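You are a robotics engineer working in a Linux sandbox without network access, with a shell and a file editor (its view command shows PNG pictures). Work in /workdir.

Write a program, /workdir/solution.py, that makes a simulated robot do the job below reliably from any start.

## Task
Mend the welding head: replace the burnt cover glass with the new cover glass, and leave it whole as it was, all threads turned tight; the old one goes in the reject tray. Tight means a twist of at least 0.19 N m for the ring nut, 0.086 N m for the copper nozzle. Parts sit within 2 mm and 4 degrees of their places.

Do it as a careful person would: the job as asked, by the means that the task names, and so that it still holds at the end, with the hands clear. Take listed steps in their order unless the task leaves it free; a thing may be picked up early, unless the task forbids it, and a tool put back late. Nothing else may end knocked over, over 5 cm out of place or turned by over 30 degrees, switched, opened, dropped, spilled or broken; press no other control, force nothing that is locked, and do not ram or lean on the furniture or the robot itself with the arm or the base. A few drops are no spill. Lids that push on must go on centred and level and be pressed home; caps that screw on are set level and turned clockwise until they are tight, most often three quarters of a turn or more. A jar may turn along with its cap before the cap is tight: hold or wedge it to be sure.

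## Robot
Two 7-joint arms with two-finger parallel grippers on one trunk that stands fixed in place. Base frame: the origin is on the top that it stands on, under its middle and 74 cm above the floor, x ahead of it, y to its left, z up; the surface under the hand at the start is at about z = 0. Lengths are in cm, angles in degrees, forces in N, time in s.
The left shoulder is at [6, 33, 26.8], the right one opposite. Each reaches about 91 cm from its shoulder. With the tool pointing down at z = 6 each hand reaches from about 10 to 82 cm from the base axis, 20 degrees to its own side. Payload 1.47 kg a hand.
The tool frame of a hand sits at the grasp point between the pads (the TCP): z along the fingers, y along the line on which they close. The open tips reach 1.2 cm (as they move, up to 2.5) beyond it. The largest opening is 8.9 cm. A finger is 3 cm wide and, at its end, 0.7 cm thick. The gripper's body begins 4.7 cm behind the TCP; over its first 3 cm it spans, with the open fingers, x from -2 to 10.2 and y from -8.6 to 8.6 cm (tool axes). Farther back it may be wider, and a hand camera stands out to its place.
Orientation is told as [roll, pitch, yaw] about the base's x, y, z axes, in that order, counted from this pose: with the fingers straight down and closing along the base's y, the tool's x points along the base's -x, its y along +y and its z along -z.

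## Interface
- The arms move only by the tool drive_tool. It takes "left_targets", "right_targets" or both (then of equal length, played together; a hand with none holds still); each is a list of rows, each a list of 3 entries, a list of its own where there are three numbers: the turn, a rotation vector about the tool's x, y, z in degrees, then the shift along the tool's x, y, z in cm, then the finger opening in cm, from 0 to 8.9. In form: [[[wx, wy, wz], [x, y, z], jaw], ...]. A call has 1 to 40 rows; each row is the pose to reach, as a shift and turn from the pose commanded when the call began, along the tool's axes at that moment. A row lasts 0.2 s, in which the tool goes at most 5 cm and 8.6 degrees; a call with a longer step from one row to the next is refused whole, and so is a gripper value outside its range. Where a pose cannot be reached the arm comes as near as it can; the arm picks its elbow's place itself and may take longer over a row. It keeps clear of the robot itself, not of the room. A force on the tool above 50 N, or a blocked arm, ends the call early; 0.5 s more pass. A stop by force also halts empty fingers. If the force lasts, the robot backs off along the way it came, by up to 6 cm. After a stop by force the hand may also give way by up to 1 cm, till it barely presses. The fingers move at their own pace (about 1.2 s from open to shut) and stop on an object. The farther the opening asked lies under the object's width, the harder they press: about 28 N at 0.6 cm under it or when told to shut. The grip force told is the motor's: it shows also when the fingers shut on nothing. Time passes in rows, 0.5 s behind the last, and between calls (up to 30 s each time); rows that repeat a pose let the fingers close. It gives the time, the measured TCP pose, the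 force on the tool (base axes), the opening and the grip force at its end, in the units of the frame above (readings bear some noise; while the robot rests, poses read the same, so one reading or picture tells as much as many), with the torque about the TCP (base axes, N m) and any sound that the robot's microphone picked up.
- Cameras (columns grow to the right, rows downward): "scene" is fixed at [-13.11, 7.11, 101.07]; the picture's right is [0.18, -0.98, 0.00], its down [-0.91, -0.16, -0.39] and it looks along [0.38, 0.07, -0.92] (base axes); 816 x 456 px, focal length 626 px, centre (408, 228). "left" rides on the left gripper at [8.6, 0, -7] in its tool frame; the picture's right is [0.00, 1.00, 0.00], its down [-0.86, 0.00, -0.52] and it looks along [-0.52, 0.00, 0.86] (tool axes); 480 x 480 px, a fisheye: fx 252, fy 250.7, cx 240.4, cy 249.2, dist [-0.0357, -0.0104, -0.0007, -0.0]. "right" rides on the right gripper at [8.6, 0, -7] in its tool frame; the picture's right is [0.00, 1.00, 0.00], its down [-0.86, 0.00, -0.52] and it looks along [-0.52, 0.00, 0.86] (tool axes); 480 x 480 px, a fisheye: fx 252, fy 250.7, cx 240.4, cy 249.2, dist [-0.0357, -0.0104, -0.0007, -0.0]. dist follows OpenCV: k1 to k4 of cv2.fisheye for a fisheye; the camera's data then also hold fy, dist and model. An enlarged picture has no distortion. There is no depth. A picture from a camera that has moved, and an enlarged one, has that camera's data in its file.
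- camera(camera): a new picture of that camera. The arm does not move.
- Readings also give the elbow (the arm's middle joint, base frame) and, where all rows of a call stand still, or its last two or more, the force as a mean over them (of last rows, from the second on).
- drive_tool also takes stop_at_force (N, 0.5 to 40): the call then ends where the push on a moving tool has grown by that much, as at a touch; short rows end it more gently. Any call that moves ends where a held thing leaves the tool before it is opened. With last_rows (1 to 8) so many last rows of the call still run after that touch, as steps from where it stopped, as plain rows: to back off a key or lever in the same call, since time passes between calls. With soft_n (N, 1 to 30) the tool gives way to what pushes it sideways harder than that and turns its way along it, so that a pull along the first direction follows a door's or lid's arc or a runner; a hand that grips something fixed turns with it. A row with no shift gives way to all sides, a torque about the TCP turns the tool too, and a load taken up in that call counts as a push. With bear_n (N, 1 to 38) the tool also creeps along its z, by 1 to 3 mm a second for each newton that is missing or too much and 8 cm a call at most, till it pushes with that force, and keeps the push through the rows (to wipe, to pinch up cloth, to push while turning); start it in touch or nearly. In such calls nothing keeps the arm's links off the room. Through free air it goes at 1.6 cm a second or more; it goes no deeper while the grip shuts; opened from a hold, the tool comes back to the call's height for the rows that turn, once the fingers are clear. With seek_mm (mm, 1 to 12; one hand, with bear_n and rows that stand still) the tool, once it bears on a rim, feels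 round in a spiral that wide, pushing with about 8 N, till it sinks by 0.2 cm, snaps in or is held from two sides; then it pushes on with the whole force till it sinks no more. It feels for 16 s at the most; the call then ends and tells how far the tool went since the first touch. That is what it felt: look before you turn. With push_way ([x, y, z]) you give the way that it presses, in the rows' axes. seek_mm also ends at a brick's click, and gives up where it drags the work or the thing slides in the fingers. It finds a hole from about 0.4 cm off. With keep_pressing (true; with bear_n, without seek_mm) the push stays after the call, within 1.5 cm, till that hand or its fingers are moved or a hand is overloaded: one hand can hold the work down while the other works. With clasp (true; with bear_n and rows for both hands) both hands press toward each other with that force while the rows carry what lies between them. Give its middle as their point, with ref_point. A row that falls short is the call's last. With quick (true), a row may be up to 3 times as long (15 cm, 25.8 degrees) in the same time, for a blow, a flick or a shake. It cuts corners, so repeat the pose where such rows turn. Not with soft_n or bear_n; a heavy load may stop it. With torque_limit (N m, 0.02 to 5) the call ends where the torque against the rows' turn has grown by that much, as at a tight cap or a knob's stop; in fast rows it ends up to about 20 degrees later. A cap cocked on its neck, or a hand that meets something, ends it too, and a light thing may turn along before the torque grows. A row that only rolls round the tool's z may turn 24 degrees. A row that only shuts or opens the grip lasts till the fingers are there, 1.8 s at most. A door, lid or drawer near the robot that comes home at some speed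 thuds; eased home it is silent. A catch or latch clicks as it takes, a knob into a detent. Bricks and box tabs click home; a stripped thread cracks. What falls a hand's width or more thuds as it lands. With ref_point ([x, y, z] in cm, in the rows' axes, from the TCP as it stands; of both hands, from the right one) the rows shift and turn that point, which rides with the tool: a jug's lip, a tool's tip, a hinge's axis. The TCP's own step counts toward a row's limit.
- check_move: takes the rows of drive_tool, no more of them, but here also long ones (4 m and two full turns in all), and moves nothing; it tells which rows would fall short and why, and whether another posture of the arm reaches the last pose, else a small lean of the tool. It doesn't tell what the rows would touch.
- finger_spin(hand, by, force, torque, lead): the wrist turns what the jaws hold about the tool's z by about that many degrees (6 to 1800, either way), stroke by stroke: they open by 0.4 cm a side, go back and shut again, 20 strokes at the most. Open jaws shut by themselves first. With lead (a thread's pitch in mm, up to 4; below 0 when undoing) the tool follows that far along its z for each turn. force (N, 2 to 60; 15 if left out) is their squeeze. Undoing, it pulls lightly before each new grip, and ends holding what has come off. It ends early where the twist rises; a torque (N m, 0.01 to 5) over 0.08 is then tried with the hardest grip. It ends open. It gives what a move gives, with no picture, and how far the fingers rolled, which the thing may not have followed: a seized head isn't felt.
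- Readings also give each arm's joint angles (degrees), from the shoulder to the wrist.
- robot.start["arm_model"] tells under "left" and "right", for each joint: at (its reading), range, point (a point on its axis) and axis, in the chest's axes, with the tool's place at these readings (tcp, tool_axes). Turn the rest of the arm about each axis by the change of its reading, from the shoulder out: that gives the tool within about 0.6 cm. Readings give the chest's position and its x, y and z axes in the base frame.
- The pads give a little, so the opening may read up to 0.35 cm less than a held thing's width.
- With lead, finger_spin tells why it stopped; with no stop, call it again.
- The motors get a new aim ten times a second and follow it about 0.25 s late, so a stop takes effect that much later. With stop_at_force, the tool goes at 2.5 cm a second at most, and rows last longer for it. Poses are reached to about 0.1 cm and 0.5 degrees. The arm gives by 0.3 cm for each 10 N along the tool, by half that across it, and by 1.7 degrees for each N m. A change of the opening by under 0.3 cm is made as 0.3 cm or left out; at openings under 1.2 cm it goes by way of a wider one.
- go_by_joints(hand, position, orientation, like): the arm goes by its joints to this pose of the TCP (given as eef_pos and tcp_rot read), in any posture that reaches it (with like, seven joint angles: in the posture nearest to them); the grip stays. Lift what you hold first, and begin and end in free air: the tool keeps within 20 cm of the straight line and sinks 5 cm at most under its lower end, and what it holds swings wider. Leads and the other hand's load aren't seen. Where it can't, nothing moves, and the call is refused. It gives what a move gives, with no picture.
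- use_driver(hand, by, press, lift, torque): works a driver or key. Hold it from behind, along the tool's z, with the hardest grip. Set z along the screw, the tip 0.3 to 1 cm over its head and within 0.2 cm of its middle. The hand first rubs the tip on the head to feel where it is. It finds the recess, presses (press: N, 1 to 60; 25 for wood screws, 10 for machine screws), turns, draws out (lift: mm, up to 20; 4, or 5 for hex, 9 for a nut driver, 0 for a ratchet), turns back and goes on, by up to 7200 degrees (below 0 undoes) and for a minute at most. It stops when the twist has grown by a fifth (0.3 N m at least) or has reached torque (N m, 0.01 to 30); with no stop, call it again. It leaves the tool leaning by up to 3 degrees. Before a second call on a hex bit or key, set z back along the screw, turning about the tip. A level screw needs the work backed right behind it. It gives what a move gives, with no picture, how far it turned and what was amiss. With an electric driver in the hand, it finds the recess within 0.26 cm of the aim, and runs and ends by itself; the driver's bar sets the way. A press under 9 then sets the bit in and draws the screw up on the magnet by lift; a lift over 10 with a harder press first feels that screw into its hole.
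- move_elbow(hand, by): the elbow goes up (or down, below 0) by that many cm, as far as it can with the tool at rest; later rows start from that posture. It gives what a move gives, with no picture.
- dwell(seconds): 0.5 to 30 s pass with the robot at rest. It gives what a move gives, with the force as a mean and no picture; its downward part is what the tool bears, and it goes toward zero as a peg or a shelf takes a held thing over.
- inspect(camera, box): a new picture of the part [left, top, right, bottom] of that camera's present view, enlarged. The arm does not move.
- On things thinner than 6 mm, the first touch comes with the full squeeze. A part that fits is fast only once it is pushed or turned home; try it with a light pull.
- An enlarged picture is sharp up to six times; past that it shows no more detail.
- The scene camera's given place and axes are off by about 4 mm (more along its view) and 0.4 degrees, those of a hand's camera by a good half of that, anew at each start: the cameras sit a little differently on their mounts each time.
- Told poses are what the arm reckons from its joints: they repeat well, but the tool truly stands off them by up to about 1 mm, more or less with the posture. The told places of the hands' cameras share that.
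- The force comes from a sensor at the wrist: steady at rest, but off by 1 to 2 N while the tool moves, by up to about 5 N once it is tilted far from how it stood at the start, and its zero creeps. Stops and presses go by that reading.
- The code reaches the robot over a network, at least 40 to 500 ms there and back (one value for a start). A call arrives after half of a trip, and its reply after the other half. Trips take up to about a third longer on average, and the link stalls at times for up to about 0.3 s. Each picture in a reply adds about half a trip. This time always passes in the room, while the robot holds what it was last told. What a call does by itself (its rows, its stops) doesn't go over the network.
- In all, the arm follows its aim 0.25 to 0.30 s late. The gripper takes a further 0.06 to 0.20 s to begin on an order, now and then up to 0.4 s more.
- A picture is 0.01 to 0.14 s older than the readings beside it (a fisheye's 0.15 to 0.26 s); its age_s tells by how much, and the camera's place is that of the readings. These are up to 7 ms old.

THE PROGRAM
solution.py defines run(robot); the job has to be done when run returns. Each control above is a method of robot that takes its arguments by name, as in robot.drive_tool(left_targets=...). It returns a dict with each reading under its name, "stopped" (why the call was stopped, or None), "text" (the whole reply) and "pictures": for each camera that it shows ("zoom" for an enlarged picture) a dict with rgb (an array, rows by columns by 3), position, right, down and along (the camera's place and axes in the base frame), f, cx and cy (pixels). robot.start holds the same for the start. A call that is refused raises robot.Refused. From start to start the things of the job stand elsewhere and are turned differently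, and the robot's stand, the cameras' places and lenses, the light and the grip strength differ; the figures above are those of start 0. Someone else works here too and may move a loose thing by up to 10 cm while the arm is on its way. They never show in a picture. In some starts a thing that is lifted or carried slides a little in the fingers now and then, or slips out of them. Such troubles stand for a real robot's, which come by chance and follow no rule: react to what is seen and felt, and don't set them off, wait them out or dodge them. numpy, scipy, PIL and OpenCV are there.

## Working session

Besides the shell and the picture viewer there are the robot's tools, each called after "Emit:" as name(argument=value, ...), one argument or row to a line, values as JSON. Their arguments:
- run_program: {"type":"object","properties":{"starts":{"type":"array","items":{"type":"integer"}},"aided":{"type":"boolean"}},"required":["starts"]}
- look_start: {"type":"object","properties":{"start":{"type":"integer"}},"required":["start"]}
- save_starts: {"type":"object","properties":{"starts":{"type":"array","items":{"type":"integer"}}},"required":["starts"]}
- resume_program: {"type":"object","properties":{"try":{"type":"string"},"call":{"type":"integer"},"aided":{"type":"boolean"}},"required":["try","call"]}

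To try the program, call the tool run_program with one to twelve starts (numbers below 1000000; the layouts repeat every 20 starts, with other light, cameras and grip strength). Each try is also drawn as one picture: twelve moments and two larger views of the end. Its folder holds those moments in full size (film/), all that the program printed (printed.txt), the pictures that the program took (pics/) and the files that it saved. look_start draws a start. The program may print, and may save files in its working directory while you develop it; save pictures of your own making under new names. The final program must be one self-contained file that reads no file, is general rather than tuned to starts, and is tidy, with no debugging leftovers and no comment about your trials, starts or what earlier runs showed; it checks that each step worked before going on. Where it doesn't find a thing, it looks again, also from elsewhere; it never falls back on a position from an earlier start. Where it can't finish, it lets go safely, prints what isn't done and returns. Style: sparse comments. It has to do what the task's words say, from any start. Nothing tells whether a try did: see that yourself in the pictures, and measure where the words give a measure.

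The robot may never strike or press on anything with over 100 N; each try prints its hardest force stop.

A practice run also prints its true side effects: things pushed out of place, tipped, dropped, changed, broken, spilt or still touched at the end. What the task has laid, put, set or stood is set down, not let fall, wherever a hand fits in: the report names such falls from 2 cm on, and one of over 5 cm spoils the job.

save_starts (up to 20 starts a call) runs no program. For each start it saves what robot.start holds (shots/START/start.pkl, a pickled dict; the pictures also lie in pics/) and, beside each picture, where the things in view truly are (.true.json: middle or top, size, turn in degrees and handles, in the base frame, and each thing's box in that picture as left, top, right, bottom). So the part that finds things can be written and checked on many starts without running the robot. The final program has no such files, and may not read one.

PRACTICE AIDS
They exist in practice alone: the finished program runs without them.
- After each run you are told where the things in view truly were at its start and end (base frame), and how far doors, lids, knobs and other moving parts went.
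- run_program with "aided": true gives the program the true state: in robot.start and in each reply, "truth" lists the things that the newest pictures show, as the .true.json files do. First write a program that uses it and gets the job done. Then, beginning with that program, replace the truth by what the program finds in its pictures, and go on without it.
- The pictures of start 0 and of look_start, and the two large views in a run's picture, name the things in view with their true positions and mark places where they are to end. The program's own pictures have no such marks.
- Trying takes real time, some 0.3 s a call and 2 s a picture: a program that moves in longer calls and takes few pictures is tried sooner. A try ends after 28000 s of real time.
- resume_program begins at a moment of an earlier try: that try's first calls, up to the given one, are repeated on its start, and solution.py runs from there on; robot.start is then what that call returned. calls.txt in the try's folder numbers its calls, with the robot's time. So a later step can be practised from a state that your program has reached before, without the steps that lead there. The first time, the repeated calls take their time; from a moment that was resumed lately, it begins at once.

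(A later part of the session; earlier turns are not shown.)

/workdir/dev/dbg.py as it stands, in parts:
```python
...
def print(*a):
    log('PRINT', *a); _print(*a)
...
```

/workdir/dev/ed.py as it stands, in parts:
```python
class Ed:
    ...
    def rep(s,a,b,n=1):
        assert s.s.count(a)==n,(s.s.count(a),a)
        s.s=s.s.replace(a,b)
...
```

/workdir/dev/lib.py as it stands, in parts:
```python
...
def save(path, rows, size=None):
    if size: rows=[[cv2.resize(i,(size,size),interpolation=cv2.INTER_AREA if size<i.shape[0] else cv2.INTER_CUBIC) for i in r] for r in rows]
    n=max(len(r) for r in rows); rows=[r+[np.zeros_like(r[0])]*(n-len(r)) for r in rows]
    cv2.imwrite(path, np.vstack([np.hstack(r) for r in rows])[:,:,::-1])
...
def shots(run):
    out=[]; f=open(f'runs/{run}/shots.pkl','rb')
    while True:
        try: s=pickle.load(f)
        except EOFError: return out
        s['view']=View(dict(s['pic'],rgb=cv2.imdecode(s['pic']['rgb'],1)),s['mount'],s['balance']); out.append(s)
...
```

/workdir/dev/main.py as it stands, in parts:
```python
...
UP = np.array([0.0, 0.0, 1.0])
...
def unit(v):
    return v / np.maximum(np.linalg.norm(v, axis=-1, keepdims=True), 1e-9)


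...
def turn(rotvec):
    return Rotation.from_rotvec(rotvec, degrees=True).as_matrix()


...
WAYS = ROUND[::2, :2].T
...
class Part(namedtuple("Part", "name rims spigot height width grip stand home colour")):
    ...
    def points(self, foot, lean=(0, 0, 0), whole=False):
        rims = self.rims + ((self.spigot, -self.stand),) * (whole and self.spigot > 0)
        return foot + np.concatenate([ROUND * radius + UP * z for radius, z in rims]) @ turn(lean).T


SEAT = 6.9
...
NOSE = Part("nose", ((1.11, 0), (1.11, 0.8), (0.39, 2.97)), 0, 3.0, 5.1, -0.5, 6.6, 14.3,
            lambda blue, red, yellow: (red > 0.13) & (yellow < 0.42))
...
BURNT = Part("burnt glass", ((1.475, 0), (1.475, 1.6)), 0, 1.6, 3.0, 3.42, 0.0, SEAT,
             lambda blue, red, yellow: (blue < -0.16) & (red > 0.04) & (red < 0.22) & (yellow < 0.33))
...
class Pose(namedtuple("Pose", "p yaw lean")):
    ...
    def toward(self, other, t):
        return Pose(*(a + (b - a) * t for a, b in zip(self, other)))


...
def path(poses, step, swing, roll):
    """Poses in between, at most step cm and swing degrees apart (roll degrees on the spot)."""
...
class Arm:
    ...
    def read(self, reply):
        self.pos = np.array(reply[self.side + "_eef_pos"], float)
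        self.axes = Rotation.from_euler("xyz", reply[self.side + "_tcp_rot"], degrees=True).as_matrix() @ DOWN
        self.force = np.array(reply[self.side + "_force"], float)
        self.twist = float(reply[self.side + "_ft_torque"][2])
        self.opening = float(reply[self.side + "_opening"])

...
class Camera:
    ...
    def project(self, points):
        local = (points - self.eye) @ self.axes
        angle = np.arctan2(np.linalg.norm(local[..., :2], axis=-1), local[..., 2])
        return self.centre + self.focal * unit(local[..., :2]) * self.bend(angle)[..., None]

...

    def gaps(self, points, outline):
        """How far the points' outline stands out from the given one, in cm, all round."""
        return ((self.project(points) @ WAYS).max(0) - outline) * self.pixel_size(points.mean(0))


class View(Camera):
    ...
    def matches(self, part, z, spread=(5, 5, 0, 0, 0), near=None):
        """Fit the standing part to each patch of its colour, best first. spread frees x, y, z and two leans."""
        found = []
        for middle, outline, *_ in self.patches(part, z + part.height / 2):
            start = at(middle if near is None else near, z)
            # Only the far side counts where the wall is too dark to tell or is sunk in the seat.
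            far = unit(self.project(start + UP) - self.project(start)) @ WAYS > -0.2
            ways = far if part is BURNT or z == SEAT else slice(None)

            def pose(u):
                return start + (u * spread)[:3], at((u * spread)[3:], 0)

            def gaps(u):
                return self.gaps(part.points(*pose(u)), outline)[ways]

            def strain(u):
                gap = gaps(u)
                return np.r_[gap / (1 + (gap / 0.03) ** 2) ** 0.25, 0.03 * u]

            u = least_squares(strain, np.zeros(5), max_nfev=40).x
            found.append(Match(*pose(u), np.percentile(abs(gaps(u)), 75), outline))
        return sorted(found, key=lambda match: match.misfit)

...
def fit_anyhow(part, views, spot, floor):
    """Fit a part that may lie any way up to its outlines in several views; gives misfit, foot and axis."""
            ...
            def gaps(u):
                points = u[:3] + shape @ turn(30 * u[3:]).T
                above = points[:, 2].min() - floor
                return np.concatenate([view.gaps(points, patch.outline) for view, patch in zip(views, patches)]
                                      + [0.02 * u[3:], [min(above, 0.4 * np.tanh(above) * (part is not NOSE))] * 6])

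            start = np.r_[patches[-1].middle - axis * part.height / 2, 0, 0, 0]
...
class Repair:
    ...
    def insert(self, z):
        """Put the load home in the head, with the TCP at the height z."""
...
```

```bash
cd /workdir; tail -5 dev/main.py; cat dev/dbg.py; cat dev/mk.sh; cat dev/M.py; cat dev/x3.py; ls runs/030_start57
```

```text
        print("The cover glass is replaced and the ring nut is tight.")


def run(robot):
    Repair(robot).run()


# ================================================================ dev logging
import pickle, time as _time
_LOG = open('log.txt', 'w'); _STATE = {'truth': {}, 'clock': 0, 'n': 0}; _SHOTS = []
def log(*a):
    _LOG.write(" ".join(map(str, a)) + "\n"); _LOG.flush()
def _fmt(v):
    if isinstance(v, Part): return v.name
    if isinstance(v, View): return 'view'
    if isinstance(v, Match): return f'Match({np.round(v.foot,2)}, lean {np.round(v.lean[:2],1)}, misfit {v.misfit:.3f})'
    if isinstance(v, Pose): return f'Pose({np.round(v.p,2)},{v.yaw:.0f})'
    if isinstance(v, np.ndarray): return str(np.round(v, 2))
    if isinstance(v, (tuple, list)): return '(' + ', '.join(_fmt(x) for x in v[:8]) + ')'
    if isinstance(v, float): return f'{v:.2f}'
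    return getattr(v,'__name__',str(v)[:60])
class _Spy:
    def __init__(s, robot): s._r = robot; s.start = robot.start; s.Refused = robot.Refused; s._see(robot.start)
    def _see(s, r):
        _STATE['clock'] = r.get('clock', _STATE['clock'])
        for t in r.get('truth') or []:
            if 'centre' in t and t['name'] not in ('leaflet', 'bench bin'):
                new = (t['centre'], t['tilt'], t['yaw']); old = _STATE['truth'].get(t['name'])
                if old is None or np.abs(np.subtract(old[0], new[0])).max() > 0.01 or old[1] != new[1]:
                    log('        *', t['name'], t['centre'], 'tilt', t['tilt'], 'yaw', t['yaw']); _STATE['truth'][t['name']] = new
    def __getattr__(s, name):
        def call(**kw):
            _STATE['n'] += 1
            r = getattr(s._r, name)(**kw); k = 'left' if 'left_targets' in kw else 'right'
            ex = ' / '.join(l for l in r['text'].split('\n') if not l.startswith(('left_', 'right_', 'chest', 'clock', 'head pan', 'truth')) and 'joints allow' not in l)
            if name == 'drive_tool':
                log(f"    [{_STATE['n']}] t={r['clock']} n={len(kw[k+'_targets'])} p={r[k+'_eef_pos']} rpy={r[k+'_tcp_rot']} F={r[k+'_force']} T={r[k+'_ft_torque'][2]} o={r[k+'_opening']} g={r[k+'_grasp_force']}", ex[:170])
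            elif name == 'check_move':
                if 'fall short' in r['text']: log(f"    [{_STATE['n']}] check:", ex[:150])
            else:
                log(f"    [{_STATE['n']}] {name}", ex[:60] + str(r.get('left_joint angles')) if name not in ('camera', 'inspect') else '')
            s._see(r)
            return r
        return call
def _wrap(cls, name, enter=True):
    f = getattr(cls, name)
    def g(self, *a, **k):
        if enter: log(f'> {name}', _fmt(a))
        out = f(self, *a, **k)
        if out is not None: log(f'< {name}', '' if enter else _fmt(a), '=', _fmt(out))
        return out
    setattr(cls, name, g)
for _n, _f in list(vars(Repair).items()):
    if callable(_f) and not _n.startswith('_') and _n not in ('nut_pose', 'views', 'plan', 'screw', 'squeeze', 'regrip_nut', 'rise', 'release', 'run', 'travel', 'over', 'holds', 'check_grip', 'nut_height', 'on_gas', 'standing', 'lift', 'confirm', 'yaws', 'holds_on'):
        _wrap(Repair, _n)
_wrap(Eye, 'calibrate', False)
def _keep(view, **more):
    pic = dict(view.picture, rgb=cv2.imencode('.png', view.picture['rgb'])[1]); job = _STATE['job']
    with open('shots.pkl', 'ab') as f: pickle.dump(dict(pic=pic, call=_STATE['n'], mount=job.eye.mount, balance=job.eye.balance, truth=dict(_STATE['truth']), pos=job.arm.pos, held=[p.name for p in job.held], **more), f)
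def _kept(name):
    f = getattr(Eye, name)
    def g(self, *a):
        v = f(self, *a); _keep(v, kind=name, args=a); return v
    setattr(Eye, name, g)
_kept('wide'); _kept('close')
_stand = Repair.standing
def _logstand(self, view, part):
    out = _stand(self, view, part); log('      standing', part.name, _fmt(out)); return out
Repair.standing = _logstand
_anyhow = fit_anyhow
def fit_anyhow(part, *a):
    out = _anyhow(part, *a); log('      anyhow', part.name, f'{out[0]:.3f}', _fmt(out[1:])); return out
_matches = View.matches
def _logmatches(self, part, z, *a, **k):
    out = _matches(self, part, z, *a, **k)
    if a: log('      matches', part.name, _fmt(out[:1]))
    return out
View.matches = _logmatches
_print = print
def print(*a):
    log('PRINT', *a); _print(*a)
_init = Repair.__init__
def _loginit(self, robot): _STATE['job'] = self; _init(self, robot)
Repair.__init__ = _loginit
_run = run
def run(robot):
    _run(_Spy(robot)); print('t', _STATE['clock'], 'calls', _STATE['n'])
#!/bin/sh
# mk.sh [dropspec]
cd /workdir
if [ -n "$1" ]; then (cat dev/main.py dev/dbg.py; sed "s/DROPSPEC/$1/" dev/x3.py) > solution.py; else cat dev/main.py dev/dbg.py > solution.py; fi
python3 -m py_compile solution.py && rm -rf __pycache__
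import sys,re
lines=open(f'/workdir/runs/{sys.argv[1]}/log.txt').read().split('\n')
state={}; shown={}; on=False; out=[]
for l in lines:
    l=l.strip()
    m=re.match(r'\* (gas|seal|burnt|new|ring nut|reject|copper)[a-z ]* (\[.*\] tilt \d+)',l)
    if m: state[m.group(1)]=m.group(2); continue
    if 'DROP' in l or 'slipped' in l: on=True
    if not on: continue
    if re.search('DROP|PRINT|anyhow|> examine|take_fallen|< touch|< locate|> fit|> discard|> lay_aside|force on the tool (rose|was|exce)',l) or ('stopped' in l and 'as much as was' not in l and 'torque' not in l):
        ch=[f'{k} {v}' for k,v in state.items() if shown.get(k)!=v]; shown=dict(state)
        if ch: out.append('   * '+'; '.join(ch))
        out.append(l[:150])
a=int(sys.argv[2]) if len(sys.argv)>2 else 0; b=int(sys.argv[3]) if len(sys.argv)>3 else 999
print('\n'.join(out[a:b]))

# practice only: let parts fall on purpose
DROPS = {DROPSPEC}
_lift = Repair.lift
_COUNT = {}
def _droplift(self, pile, z):
    _lift(self, pile, z)
    if self.fallen: return
    key = pile[0].name; _COUNT[key] = _COUNT.get(key, 0) + 1
    if _COUNT[key] not in DROPS.get(key, ()): return
    rng = np.random.default_rng(int(abs(self.eye.first['rgb'][::7, ::7].astype(int).sum())) + len(key) + _COUNT[key])
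    arm = self.arm
    if apart(arm.pos, self.bench.head) < 3:
        spot = self.bench.free_spots(self.overview)[0]
        t = rng.uniform(0.6, 1.0); self.travel(Pose(at(t * spot + (1 - t) * self.bench.head, 20 if pile[0] is NOSE else 16), arm.aim.yaw))
        if pile[0] is not NOSE and self.bench.clearance(arm.aim.at_height(8), 4, 3.5) > 2: arm.move(arm.aim.at_height(8))
    back = arm.aim
    pitch = rng.uniform(35, 60) if pile[0] is NOSE else rng.uniform(45, 68); log('DROP', key, pitch, arm.pos)
    while self.bench.clearance(pitched(arm.aim.p, arm.aim.yaw, pitch), 5, 3) < 1: pitch -= 5
    arm.move(pitched(arm.aim.p, arm.aim.yaw, pitch)); jaw = arm.jaw
    arm.set_jaw(jaw + 2.0); arm.move(back); arm.set_jaw(jaw)
    self.check_grip()
Repair.lift = _droplift
calls.txt
film
film.png
log.txt
pics
printed.txt
shots.pkl
solution.py
```

```bash
cd /workdir; grep -B14 -A3 -m1 "not between" runs/030_start57/log.txt | cut -c1-260
```

```text
      anyhow nose 0.060 ([34.83  1.87  4.04], [ 0.76 -0.19 -0.62])
< examine  = ([34.83  1.87  4.04], [ 0.76 -0.19 -0.62])
< locate  = ([34.83  1.87  4.04], [ 0.76 -0.19 -0.62])
> look_over ()
    [106] t=125.0 n=16 p=[25.04, 0.01, 36.03] rpy=[0.0, -0.1, -0.2] F=[0.0, 0.2, 0.0] T=0.0 o=6.27 g=0.1 
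    [107] camera 
> take_fallen (nose, [34.83  1.87  4.04], [ 0.76 -0.19 -0.62])
    [108] t=126.4 n=1 p=[25.05, 0.02, 36.02] rpy=[0.0, -0.1, -0.2] F=[0.0, 0.2, 0.1] T=0.0 o=7.69 g=0.1 
    [110] t=132.2 n=25 p=[32.62, 1.98, 16.86] rpy=[-7.3, -18.5, -172.9] F=[0.4, 0.6, 0.1] T=0.04 o=7.69 g=0.0 
    [111] t=133.7 n=4 p=[33.61, 2.2, 14.57] rpy=[0.1, -22.0, 164.7] F=[0.1, 0.2, 0.0] T=0.03 o=7.69 g=0.0 
    [112] t=135.9 n=3 p=[33.56, 2.18, 10.58] rpy=[0.1, -22.0, 165.0] F=[0.1, 0.3, 0.1] T=0.04 o=7.69 g=0.0 
    [113] t=139.5 n=15 p=[33.54, 2.21, 7.56] rpy=[0.1, -22.0, 165.1] F=[0.1, 0.4, 0.0] T=0.04 o=7.69 g=0.0 
    [114] t=140.9 n=1 p=[33.54, 2.21, 7.56] rpy=[0.1, -22.0, 165.0] F=[-0.1, 0.4, 0.1] T=0.03 o=4.49 g=0.0 
    [115] t=142.4 n=1 p=[33.54, 2.21, 7.55] rpy=[0.1, -22.0, 165.1] F=[0.0, 0.3, 0.0] T=0.03 o=6.27 g=0.1 
PRINT Trying again: the nose is not between the fingers
> back_off (nose)
    [116] t=143.8 n=4 p=[33.54, 2.19, 14.94] rpy=[0.1, -22.0, 165.0] F=[0.0, 0.3, 0.1] T=0.03 o=6.27 g=0.0 
> locate (nose)
```

```bash
cd /workdir; for s in 57 59 42 43; do echo == $s; python3 dev/M.py 030_start$s 0 14; done
```

```text
== 57
   * new [18.1, 5.2, 0.8] tilt 0; ring nut [30.6, 1.0, 16.1] tilt 0; copper [30.6, 1.0, 20.7] tilt 0; reject [24.4, -9.4, 1.3] tilt 0
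DROP nose 39.9223030626706 [30.59  1.03 20.03]
   * ring nut [30.6, 1.3, 2.6] tilt 90; copper [35.7, 1.4, 2.4] tilt 90
PRINT Trying again: the nose slipped out of the fingers
   * gas [22.0, 20.0, 8.7] tilt 0; seal [22.1, 19.9, 9.7] tilt 0; burnt [22.0, 20.0, 7.7] tilt 0
> examine (nose, [35.25  0.57  5.7 ])
anyhow nose 0.197 ([35.21  1.41  3.18], [ 0.73 -0.13 -0.67])
anyhow nose 0.194 ([36.29  1.35  1.93], [-0.58  0.02  0.82])
anyhow nose 0.060 ([34.83  1.87  4.04], [ 0.76 -0.19 -0.62])
< locate  = ([34.83  1.87  4.04], [ 0.76 -0.19 -0.62])
> take_fallen (nose, [34.83  1.87  4.04], [ 0.76 -0.19 -0.62])
PRINT Trying again: the nose is not between the fingers
> examine (nose, [36.92  0.97  5.3 ])
anyhow nose 0.148 ([35.09  1.37  2.88], [ 0.79 -0.1  -0.6 ])
== 59
   * new [37.2, -2.9, 0.8] tilt 0; ring nut [28.6, 10.6, 16.1] tilt 0; copper [28.6, 10.5, 20.7] tilt 0; reject [38.6, -13.3, 1.3] tilt 0
DROP nose 43.58658215711061 [28.6  10.53 20.03]
   * ring nut [27.1, 10.5, 2.6] tilt 90; copper [33.1, 10.8, 2.5] tilt 90
PRINT Trying again: the nose slipped out of the fingers
   * gas [31.9, 20.0, 8.7] tilt 0; seal [31.9, 20.0, 9.7] tilt 0; burnt [32.0, 20.0, 7.7] tilt 0
> examine (nose, [32.17  8.89  5.7 ])
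anyhow nose 0.197 ([32.58 10.83  3.3 ], [ 0.74 -0.08 -0.67])
anyhow nose 0.223 ([32.26 10.91  3.97], [ 0.76 -0.06 -0.64])
anyhow nose 0.046 ([32.21 11.21  4.08], [ 0.78 -0.15 -0.61])
< locate  = ([32.21 11.21  4.08], [ 0.78 -0.15 -0.61])
> take_fallen (nose, [32.21 11.21  4.08], [ 0.78 -0.15 -0.61])
PRINT Trying again: the nose is not between the fingers
> examine (nose, [34.3  10.26  5.3 ])
anyhow nose 0.154 ([32.49 10.8   3.15], [ 0.78 -0.06 -0.63])
== 42
   * new [12.1, 0.9, 0.8] tilt 0; ring nut [31.7, 14.9, 16.1] tilt 1; copper [31.7, 14.9, 20.6] tilt 1; reject [21.6, 7.5, 1.3] tilt 0
DROP nose 35.47901587987072 [31.68 14.85 19.99]
   * ring nut [30.4, 15.1, 2.6] tilt 90; copper [35.4, 16.1, 2.5] tilt 90
PRINT Trying again: the nose slipped out of the fingers
   * gas [27.0, 25.0, 8.7] tilt 0; seal [27.0, 25.0, 9.7] tilt 0; burnt [27.0, 25.0, 7.7] tilt 0
> examine (nose, [34.89 14.22  5.7 ])
anyhow nose 0.185 ([35.85 16.14  2.18], [-0.56 -0.14  0.82])
anyhow nose 0.213 ([35.92 16.15  2.03], [-0.54 -0.09  0.84])
anyhow nose 0.043 ([34.32 16.27  3.88], [ 0.81 -0.02 -0.59])
< locate  = ([34.32 16.27  3.88], [ 0.81 -0.02 -0.59])
> take_fallen (nose, [34.32 16.27  3.88], [ 0.81 -0.02 -0.59])
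PRINT Trying again: the nose is not between the fingers
> examine (nose, [36.65 15.78  5.3 ])
anyhow nose 0.140 ([34.6  15.88  2.99], [ 0.83  0.06 -0.55])
== 43
   * new [32.3, -8.3, 0.8] tilt 0; ring nut [19.3, -7.3, 16.1] tilt 0; copper [19.4, -7.3, 20.6] tilt 0; reject [13.9, 3.6, 1.3] tilt 0
DROP nose 48.42612179620066 [19.31 -7.28 20.  ]
   * ring nut [18.3, -6.7, 2.6] tilt 90; copper [23.1, -5.6, 2.4] tilt 91
PRINT Trying again: the nose slipped out of the fingers
   * gas [26.9, 10.0, 8.7] tilt 0; seal [26.9, 10.0, 9.7] tilt 0; burnt [27.0, 10.0, 7.7] tilt 0
> examine (nose, [22.43 -5.54  5.7 ])
anyhow nose 0.184 ([22.44 -5.56  3.46], [ 0.75 -0.01 -0.66])
anyhow nose 0.188 ([22.45 -5.48  4.25], [ 0.63  0.02 -0.78])
anyhow nose 0.066 ([22.17 -5.29  4.07], [ 0.76 -0.05 -0.65])
< locate  = ([22.17 -5.29  4.07], [ 0.76 -0.05 -0.65])
> take_fallen (nose, [22.17 -5.29  4.07], [ 0.76 -0.05 -0.65])
PRINT Trying again: the nose is not between the fingers
> examine (nose, [24.4  -5.92  5.3 ])
anyhow nose 0.149 ([22.38 -5.64  3.12], [ 0.78  0.02 -0.62])
```

View /workdir/runs/030_start57/film.png

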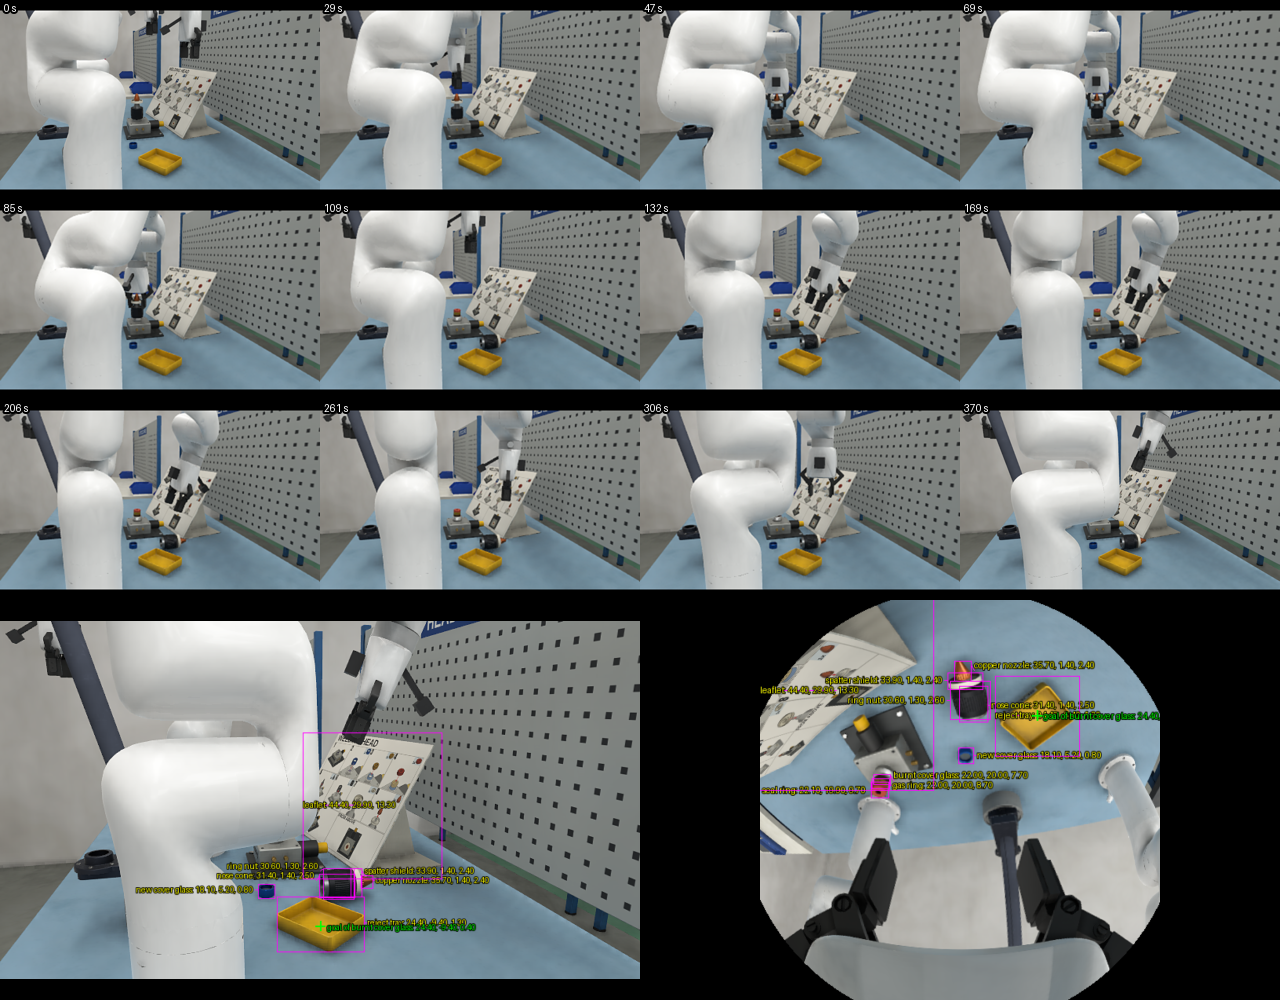

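```bash
cd /workdir; cat dev/lib.py; cat dev/t17.py; python3 - <<'E'
import sys; sys.path.insert(0,'dev')
from lib import *
rows=[]
for r in ('030_start57','030_start59','030_start42'):
    S=[s for s in shots(r) if s['kind']=='close' and s['truth'].get('copper nozzle',[0,0])[1]>80][:4]
    row=[]
    for s in S:
        im=s['pic']['rgb'] if s['pic']['rgb'].ndim==3 else cv2.imdecode(s['pic']['rgb'],1)
        row.append(im)
    rows.append(row)
save('v.png',rows,330)
E
```

```text
import pickle, json, glob, sys, os, time
os.chdir('/workdir')
exec(open('dev/main.py').read())
np.set_printoptions(linewidth=200,suppress=True)
def truth(ts, name):
    for t in ts:
        if t['name'] == name and 'centre' in t: return t
def save(path, rows, size=None):
    if size: rows=[[cv2.resize(i,(size,size),interpolation=cv2.INTER_AREA if size<i.shape[0] else cv2.INTER_CUBIC) for i in r] for r in rows]
    n=max(len(r) for r in rows); rows=[r+[np.zeros_like(r[0])]*(n-len(r)) for r in rows]
    cv2.imwrite(path, np.vstack([np.hstack(r) for r in rows])[:,:,::-1])
def loadpic(path):
    j=json.load(open(path[:-4]+'.json')); p={k:(np.array(v,float) if isinstance(v,list) else v) for k,v in j.items()}
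    p['rgb']=cv2.imread(path)[:,:,::-1].copy(); return p
def shots(run):
    out=[]; f=open(f'runs/{run}/shots.pkl','rb')
    while True:
        try: s=pickle.load(f)
        except EOFError: return out
        s['view']=View(dict(s['pic'],rgb=cv2.imdecode(s['pic']['rgb'],1)),s['mount'],s['balance']); out.append(s)
NOZZLE=NOSE
PARTS={p.name:p for p in (NOZZLE,GLASS,BURNT,GAS,SEAL)}
def overlay(v,part,pts=None):
    im=v.picture['rgb'].copy()
    for b in v.patches(part.colour(*v.tints)): cv2.polylines(im,[b.astype(np.int32)],True,(0,255,0),1)
    if pts is not None:
        for u in v.project(pts): cv2.circle(im,tuple(np.round(u).astype(int)),1,(255,255,0),-1)
    return im
exec(open('/workdir/dev/lib.py').read())
NAMES={GAS:'gas ring',SEAL:'seal ring',BURNT:'burnt cover glass',GLASS:'new cover glass'}
for run in sys.argv[1:]:
  A=[s for s in shots(run) if s['kind']=='close' and len(s['args'])>1]
  for part,name in NAMES.items():
    S=[s for s in A if name in s['truth'] and apart(s['args'][0],s['truth'][name][0])<1.5]
    for a,b in list(zip(S,S[1:])):
        if a['truth'][name]!=b['truth'][name]: continue
        m,f,ax=fit_anyhow(part,[a['view'],b['view']],b['args'][0],0)
        st=[[(q.foot.round(2).tolist(),round(float(q.misfit),3)) for q in x['view'].matches(part,part.stand)[:1]] for x in (a,b)]
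        print(run,name,b['truth'][name],round(m,3),f.round(2),ax.round(2),st)
```

View /workdir/v.png

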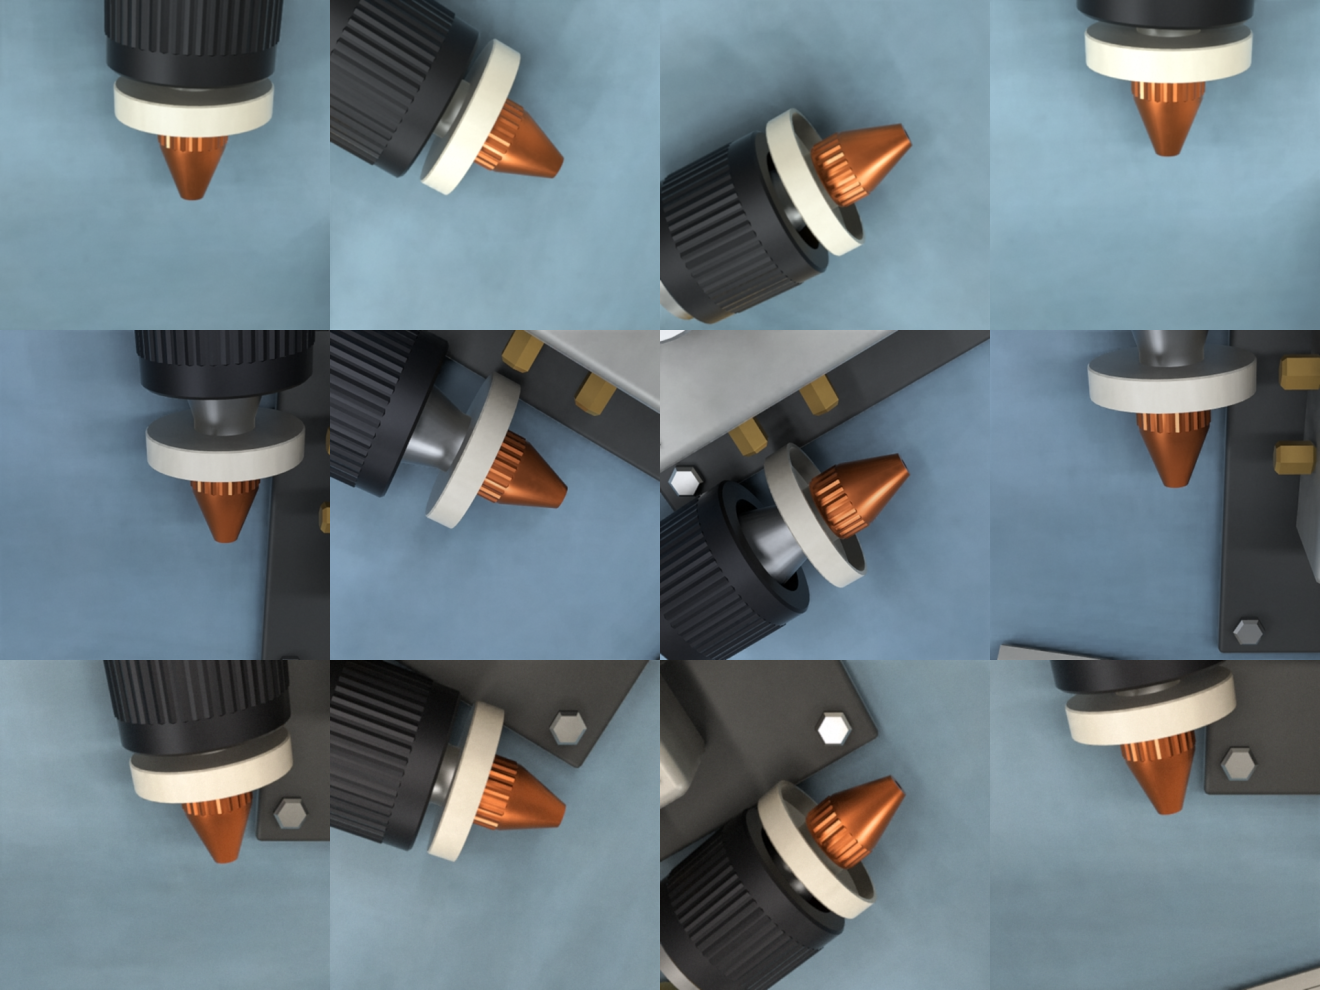

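```bash
cd /workdir; cat dev/ed.py; cp dev/main.py dev/main_v3.py; python3 - <<'E'
import sys; sys.path.insert(0,'dev')
exec(open('dev/ed.py').read())
e=Ed()
e.rep('''    def gaps(self, points, outline):
        """How far''','''    def toward(self, point, axis):
        """How much each way in the picture runs along the axis through the point."""
        return unit(self.project(point + axis) - self.project(point)) @ WAYS

    def gaps(self, points, outline):
        """How far''')
e.rep('''            far = unit(self.project(start + UP) - self.project(start)) @ WAYS > -0.2
            ways = far if part is BURNT or z == SEAT else slice(None)
''','''            ways = self.toward(start, UP) > -0.2 if part is BURNT or z == SEAT else slice(None)
''')
e.rep('''                points = u[:3] + shape @ turn(30 * u[3:]).T
                above = points[:, 2].min() - floor
                return np.concatenate([view.gaps(points, patch.outline) for view, patch in zip(views, patches)]
                                      + [0.02 * u[3:], [min(above, 0.4 * np.tanh(above) * (part is not NOSE))] * 6])
''','''                points, top = u[:3] + shape @ turn(30 * u[3:]).T, turn(30 * u[3:]) @ axis
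                seen = [view.gaps(points, patch.outline) for view, patch in zip(views, patches)]
                above = points[:, 2].min() - floor
                resting = [min(above, 0.4 * np.tanh(above))] * 6
                if part is NOSE:
                    # A fallen nose lies level on its nut, and the shield may hide the nozzle's foot.
                    seen = [gap * np.clip(1 + 3 * view.toward(u[:3], top), 0, 1) for view, gap in zip(views, seen)]
                    resting = [0.3 * (u[2] - floor - part.width / 2), top[2]] * 3
                return np.concatenate([*seen, 0.02 * u[3:], resting])
''')
e.save()
E
cat > dev/t18.py <<'E'
exec(open('/workdir/dev/lib.py').read())
for run in sys.argv[1:]:
    S=[s for s in shots(run) if s['kind']=='close' and len(s['args'])>1 and s['truth'].get('copper nozzle',[0,0])[1]>80][:9]
    T=S[0]['truth']; c=np.array(T['copper nozzle'][0]); n=np.array(T['ring nut'][0]); ax=unit(c-n)
    print(run, 'true foot', (c-1.5*ax).round(2), ax.round(2))
    for a,b in list(zip(S,S[1:])):
        m,f,ax=fit_anyhow(NOSE,[a['view'],b['view']],b['args'][0],0)
        print('   ',round(m,3),f.round(2),ax.round(2))
E
python3 dev/t18.py 030_start57 030_start59 030_start42 030_start43
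```

```text
class Ed:
    def __init__(s,path='/workdir/dev/main.py'): s.path=path; s.s=open(path).read()
    def rep(s,a,b,n=1):
        assert s.s.count(a)==n,(s.s.count(a),a)
        s.s=s.s.replace(a,b)
    def between(s,a,b,new):
        i=s.s.index(a); j=s.s.index(b,i); s.s=s.s[:i]+new+s.s[j:]
    def save(s): open(s.path,'w').write(s.s); compile(s.s,s.path,'exec')
030_start57 true foot [34.2   1.37  2.46] [ 1.    0.02 -0.04]
    0.023 [34.25  1.33  2.48] [ 1.   -0.01 -0.02]
    0.02 [34.23  1.36  2.48] [ 1.   -0.   -0.02]
    0.036 [34.25  1.32  2.42] [ 1.   -0.   -0.01]
    0.037 [34.26  1.33  2.41] [ 1.   -0.01 -0.02]
    0.022 [34.21  1.36  2.49] [ 1.   -0.   -0.02]
    0.028 [34.24  1.34  2.46] [ 1.   -0.02 -0.01]
    0.036 [34.24  1.33  2.43] [ 1.   -0.02 -0.02]
    0.023 [34.2   1.37  2.47] [ 1.    0.   -0.02]
030_start59 true foot [31.6  10.73  2.52] [ 1.    0.05 -0.02]
    0.025 [31.64 10.72  2.53] [ 1.    0.04 -0.04]
    0.017 [31.65 10.71  2.54] [ 1.    0.04 -0.01]
    0.018 [31.65 10.69  2.53] [ 1.    0.04 -0.01]
    0.018 [31.66 10.7   2.51] [ 1.    0.04 -0.03]
    0.018 [31.67 10.71  2.5 ] [ 1.    0.04 -0.02]
    0.022 [31.66 10.67  2.42] [ 1.    0.04 -0.02]
    0.021 [31.68 10.67  2.44] [ 1.    0.04 -0.04]
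    0.018 [31.67 10.7   2.5 ] [ 1.    0.04 -0.02]
030_start42 true foot [33.93 15.81  2.53] [ 0.98  0.2  -0.02]
    0.04 [33.93 15.74  2.52] [0.98 0.17 0.  ]
    0.022 [33.89 15.74  2.48] [ 0.98  0.19 -0.02]
    0.039 [33.93 15.67  2.44] [ 0.98  0.2  -0.02]
    0.032 [34.   15.66  2.35] [ 0.98  0.19 -0.03]
    0.014 [33.91 15.75  2.52] [ 0.98  0.19 -0.01]
    0.018 [33.92 15.71  2.46] [ 0.98  0.19 -0.02]
    0.021 [33.97 15.72  2.39] [ 0.98  0.19 -0.04]
    0.017 [33.87 15.82  2.66] [0.98 0.2  0.01]
030_start43 true foot [21.64 -5.93  2.46] [ 0.97  0.22 -0.04]
    0.02 [21.63 -5.95  2.47] [ 0.98  0.2  -0.03]
    0.014 [21.6  -5.92  2.51] [ 0.98  0.2  -0.01]
    0.016 [21.61 -5.95  2.52] [ 0.98  0.21 -0.02]
    0.016 [21.61 -5.94  2.5 ] [ 0.98  0.21 -0.01]
    0.015 [21.59 -5.93  2.5 ] [ 0.98  0.21 -0.01]
    0.022 [21.61 -6.    2.48] [ 0.98  0.22 -0.02]
    0.013 [21.65 -5.99  2.44] [ 0.98  0.21 -0.03]
    0.014 [21.6  -5.94  2.54] [ 0.98  0.21 -0.01]
```

```bash
cd /workdir; cat runs/030_start14/printed.txt | head -30; grep -n "PRINT\|DROP" runs/030_start14/log.txt; n=$(grep -n -m1 "> close_head" runs/030_start14/log.txt | cut -d: -f1); sed -n "$((n-12)),$((n+60))p" runs/030_start14/log.txt | cut -c1-220
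```

```text
Trying again: the nose slipped out of the fingers
Trying again: the nose slipped out of the fingers
Trying again: the new glass slipped out of the fingers
Trying again: the ring nut jams on its thread
Trying again: the ring nut jams on its thread
Trying again: the ring nut jams on its thread
Trying again: the ring nut jams on its thread
The cover glass is replaced and the ring nut is tight.
t 804.9 calls 529
116:DROP nose 51.525249997772534 [14.89 -9.84 20.08]
130:PRINT Trying again: the nose slipped out of the fingers
171:PRINT Trying again: the nose slipped out of the fingers
330:DROP new glass 57.783979057062425 [ 4.69 10.28  8.15]
338:PRINT Trying again: the new glass slipped out of the fingers
497:PRINT Trying again: the ring nut jams on its thread
567:PRINT Trying again: the ring nut jams on its thread
667:PRINT Trying again: the ring nut jams on its thread
779:PRINT Trying again: the ring nut jams on its thread
924:PRINT The cover glass is replaced and the ring nut is tight.
925:PRINT t 804.9 calls 529
      standing nose [ 14.94 -12.04   6.6 ]
< close_in  = [ 14.94 -12.04   6.6 ]
> pick ((nose), [ 14.94 -12.04   6.6 ])
    [243] t=337.2 n=3 p=[14.97, -12.05, 9.69] rpy=[-0.3, 0.2, 15.1] F=[-0.1, -0.4, -0.1] T=0.0 o=6.28 g=0.0 
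    [244] t=339.4 n=7 p=[14.94, -12.05, 6.18] rpy=[-0.2, 0.1, 15.1] F=[0.1, -0.4, -0.1] T=0.01 o=6.28 g=0.1 
    [245] t=341.3 n=1 p=[14.95, -12.06, 6.19] rpy=[-0.2, 0.1, 15.1] F=[0.2, -0.7, 0.1] T=0.01 o=5.12 g=15.7 
        * ring nut [14.9, -12.1, 2.3] tilt 0 yaw 1.0
    [246] t=343.0 n=5 p=[14.95, -12.09, 14.24] rpy=[-0.2, 0.1, 15.1] F=[0.1, -0.4, -2.8] T=0.0 o=5.12 g=15.9 
        * nose cone [14.9, -12.0, 10.5] tilt 0 yaw -111.0
        * spatter shield [14.9, -12.0, 13.0] tilt 0 yaw -111.0
        * ring nut [14.9, -12.1, 10.3] tilt 0 yaw 1.0
        * copper nozzle [14.9, -12.0, 14.9] tilt 0 yaw -111.0
> close_head ()
> go_over_nut (20)
    [248] t=348.7 n=23 p=[12.67, 12.84, 19.99] rpy=[0.3, 0.2, -152.1] F=[-0.2, -0.4, -2.9] T=0.01 o=5.12 g=16.1 
        * nose cone [12.7, 12.8, 16.3] tilt 0 yaw 82.0
        * spatter shield [12.7, 12.8, 18.8] tilt 0 yaw 82.0
        * ring nut [12.7, 12.9, 16.1] tilt 0 yaw -166.0
        * copper nozzle [12.7, 12.8, 20.6] tilt 0 yaw 82.0
    [249] t=350.9 n=7 p=[12.05, 20.04, 19.96] rpy=[0.0, 0.3, 160.2] F=[-0.1, -0.4, -2.6] T=0.01 o=5.12 g=16.2 
        * nose cone [12.0, 20.0, 16.2] tilt 0 yaw 34.0
        * spatter shield [12.0, 20.0, 18.7] tilt 0 yaw 34.0
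        * ring nut [12.0, 20.1, 16.0] tilt 0 yaw 146.0
        * copper nozzle [12.0, 20.0, 20.6] tilt 0 yaw 34.0
> insert (13.35)
> in_hand ()
    [250] inspect 
        * ring nut [12.0, 20.0, 16.0] tilt 0 yaw 146.0
      matches nose (Match([12.02 19.98 19.05], lean [0.3 0.1], misfit 0.010))
< in_hand  = [-0.   -0.   -0.08]
> touch_down (Pose([12.07 19.94 13.43],-200), 0.70)
    [251] t=352.4 n=2 p=[12.06, 20.02, 19.95] rpy=[0.0, 0.3, 160.2] F=[-0.1, -0.3, -2.6] T=0.02 o=5.12 g=16.3 
    [252] t=355.3 n=4 p=[12.12, 19.97, 14.74] rpy=[0.0, 0.3, 160.2] F=[-0.1, -0.3, -0.9] T=0.0 o=5.12 g=16.1 
        * gas ring [12.0, 19.9, 8.7] tilt 0 yaw -91.0
        * seal ring [12.0, 19.9, 9.7] tilt 0 yaw -90.0
        * nose cone [12.0, 19.9, 11.4] tilt 0 yaw 34.0
        * spatter shield [12.0, 19.9, 13.9] tilt 0 yaw 34.0
        * ring nut [12.1, 20.0, 10.8] tilt 0 yaw 146.0
        * copper nozzle [12.0, 19.9, 15.8] tilt 0 yaw 34.0
    [253] t=357.7 n=10 p=[12.04, 19.97, 13.42] rpy=[0.0, 0.3, 160.2] F=[-0.3, -0.6, 0.2] T=0.02 o=5.12 g=15.5 stopped in row 8 (right hand): the force on the tool changed by as much as was asked; the commanded pose now l
        * ring nut [12.0, 20.0, 9.5] tilt 0 yaw 148.0
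< touch_down  = -0.01
> tighten_nut ()
    [254] t=359.9 n=5 p=[12.03, 19.93, 13.33] rpy=[0.5, 0.2, 61.0] F=[-0.5, -2.8, -2.2] T=0.05 o=5.08 g=15.3 
        * ring nut [12.0, 20.0, 9.4] tilt 0 yaw 50.0
    [255] t=361.3 n=1 p=[12.05, 19.98, 13.42] rpy=[-0.2, 0.1, 61.0] F=[-0.2, -0.4, -0.2] T=0.0 o=5.76 g=0.0 
    [256] t=363.2 n=6 p=[12.06, 20.03, 13.4] rpy=[0.1, 0.4, 160.4] F=[-0.1, -0.5, -0.1] T=0.01 o=5.76 g=0.1 
    [257] t=364.6 n=1 p=[12.08, 19.96, 13.37] rpy=[0.2, 0.5, 159.8] F=[-0.2, -1.0, -0.1] T=0.04 o=5.2 g=18.4 
    [258] t=366.4 n=5 p=[12.0, 19.92, 13.31] rpy=[-0.2, 0.2, 61.6] F=[-1.1, -3.1, -0.2] T=0.05 o=5.2 g=18.3 right hand out of reach, approached as far as the arm can: row 5 (row 5: the arm would meet the robot's body; sh
PRINT Trying again: the ring nut jams on its thread
> back_off (nose)
    [259] t=367.7 n=1 p=[12.07, 20.0, 13.32] rpy=[-0.5, -0.3, 62.1] F=[-0.1, -0.5, -0.1] T=0.0 o=6.24 g=0.1 
    [260] t=369.5 n=5 p=[12.04, 19.94, 21.6] rpy=[-0.4, -0.3, 62.1] F=[-0.1, -0.3, -0.4] T=0.0 o=6.24 g=0.1 
> close_in (nose)
> hover ([12.07 19.94 14.3 ], 13.80, 21.90, ())
    [262] t=372.8 n=11 p=[22.06, 14.2, 22.01] rpy=[0.3, 0.3, -123.2] F=[-0.1, -0.3, -0.2] T=0.0 o=6.24 g=0.0 
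    [263] t=375.3 n=9 p=[12.05, 19.96, 21.91] rpy=[0.0, -0.5, -14.5] F=[0.0, -0.4, -0.1] T=0.01 o=6.24 g=0.1 
    [264] inspect 
      standing nose [12.06 19.91 14.3 ]
< close_in  = [12.06 19.91 14.3 ]
> undo_nut ()
    [265] t=376.9 n=1 p=[12.08, 19.94, 21.91] rpy=[0.1, -0.5, -14.5] F=[0.0, -0.4, -0.3] T=0.0 o=5.76 g=0.1 
> go_over_nut (21.50)
    [267] t=380.2 n=11 p=[22.16, 14.18, 22.03] rpy=[0.0, 0.5, -179.2] F=[-0.1, -0.4, -0.1] T=0.0 o=5.76 g=0.0 
    [268] t=382.1 n=6 p=[12.07, 20.01, 21.54] rpy=[-0.2, 0.4, 160.5] F=[0.0, -0.3, -0.3] T=0.01 o=5.76 g=0.1 
    [269] t=383.3 n=2 p=[12.17, 20.05, 17.48] rpy=[-0.1, 0.4, 160.5] F=[-0.1, -0.3, -0.3] T=0.01 o=5.76 g=0.1 
    [270] t=385.8 n=9 p=[12.18, 20.06, 13.27] rpy=[-0.1, 0.4, 160.5] F=[-0.1, -0.3, -0.2] T=0.01 o=5.76 g=0.0 
    [271] t=387.0 n=2 p=[12.02, 19.9, 13.28] rpy=[-0.2, 0.4, 160.0] F=[-0.1, -0.3, -0.3] T=0.0 o=5.76 g=0.1 
    [272] t=388.8 n=5 p=[12.12, 19.91, 13.28] rpy=[-0.3, -0.3, 60.7] F=[-0.1, -0.2, -0.4] T=0.0 o=5.76 g=0.0 
    [273] t=390.1 n=1 p=[12.04, 19.96, 13.34] rpy=[-0.2, -0.3, 60.9] F=[-1.9, 0.9, 0.5] T=0.02 o=5.2 g=18.8 
    [274] t=391.9 n=5 p=[12.04, 19.96, 13.37] rpy=[0.0, -0.1, 160.4] F=[-1.0, 0.0, 0.4] T=0.02 o=5.2 g=18.6 
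    [275] t=393.6 n=1 p=[12.04, 19.96, 13.37] rpy=[0.0, -0.1, 160.3] F=[0.0, -0.4, -0.3] T=0.01 o=5.76 g=0.0 
    [276] t=395.5 n=6 p=[12.04, 19.94, 13.35] rpy=[0.0, 0.0, 60.6] F=[0.1, -0.3, -0.3] T=0.01 o=5.76 g=0.1 
```

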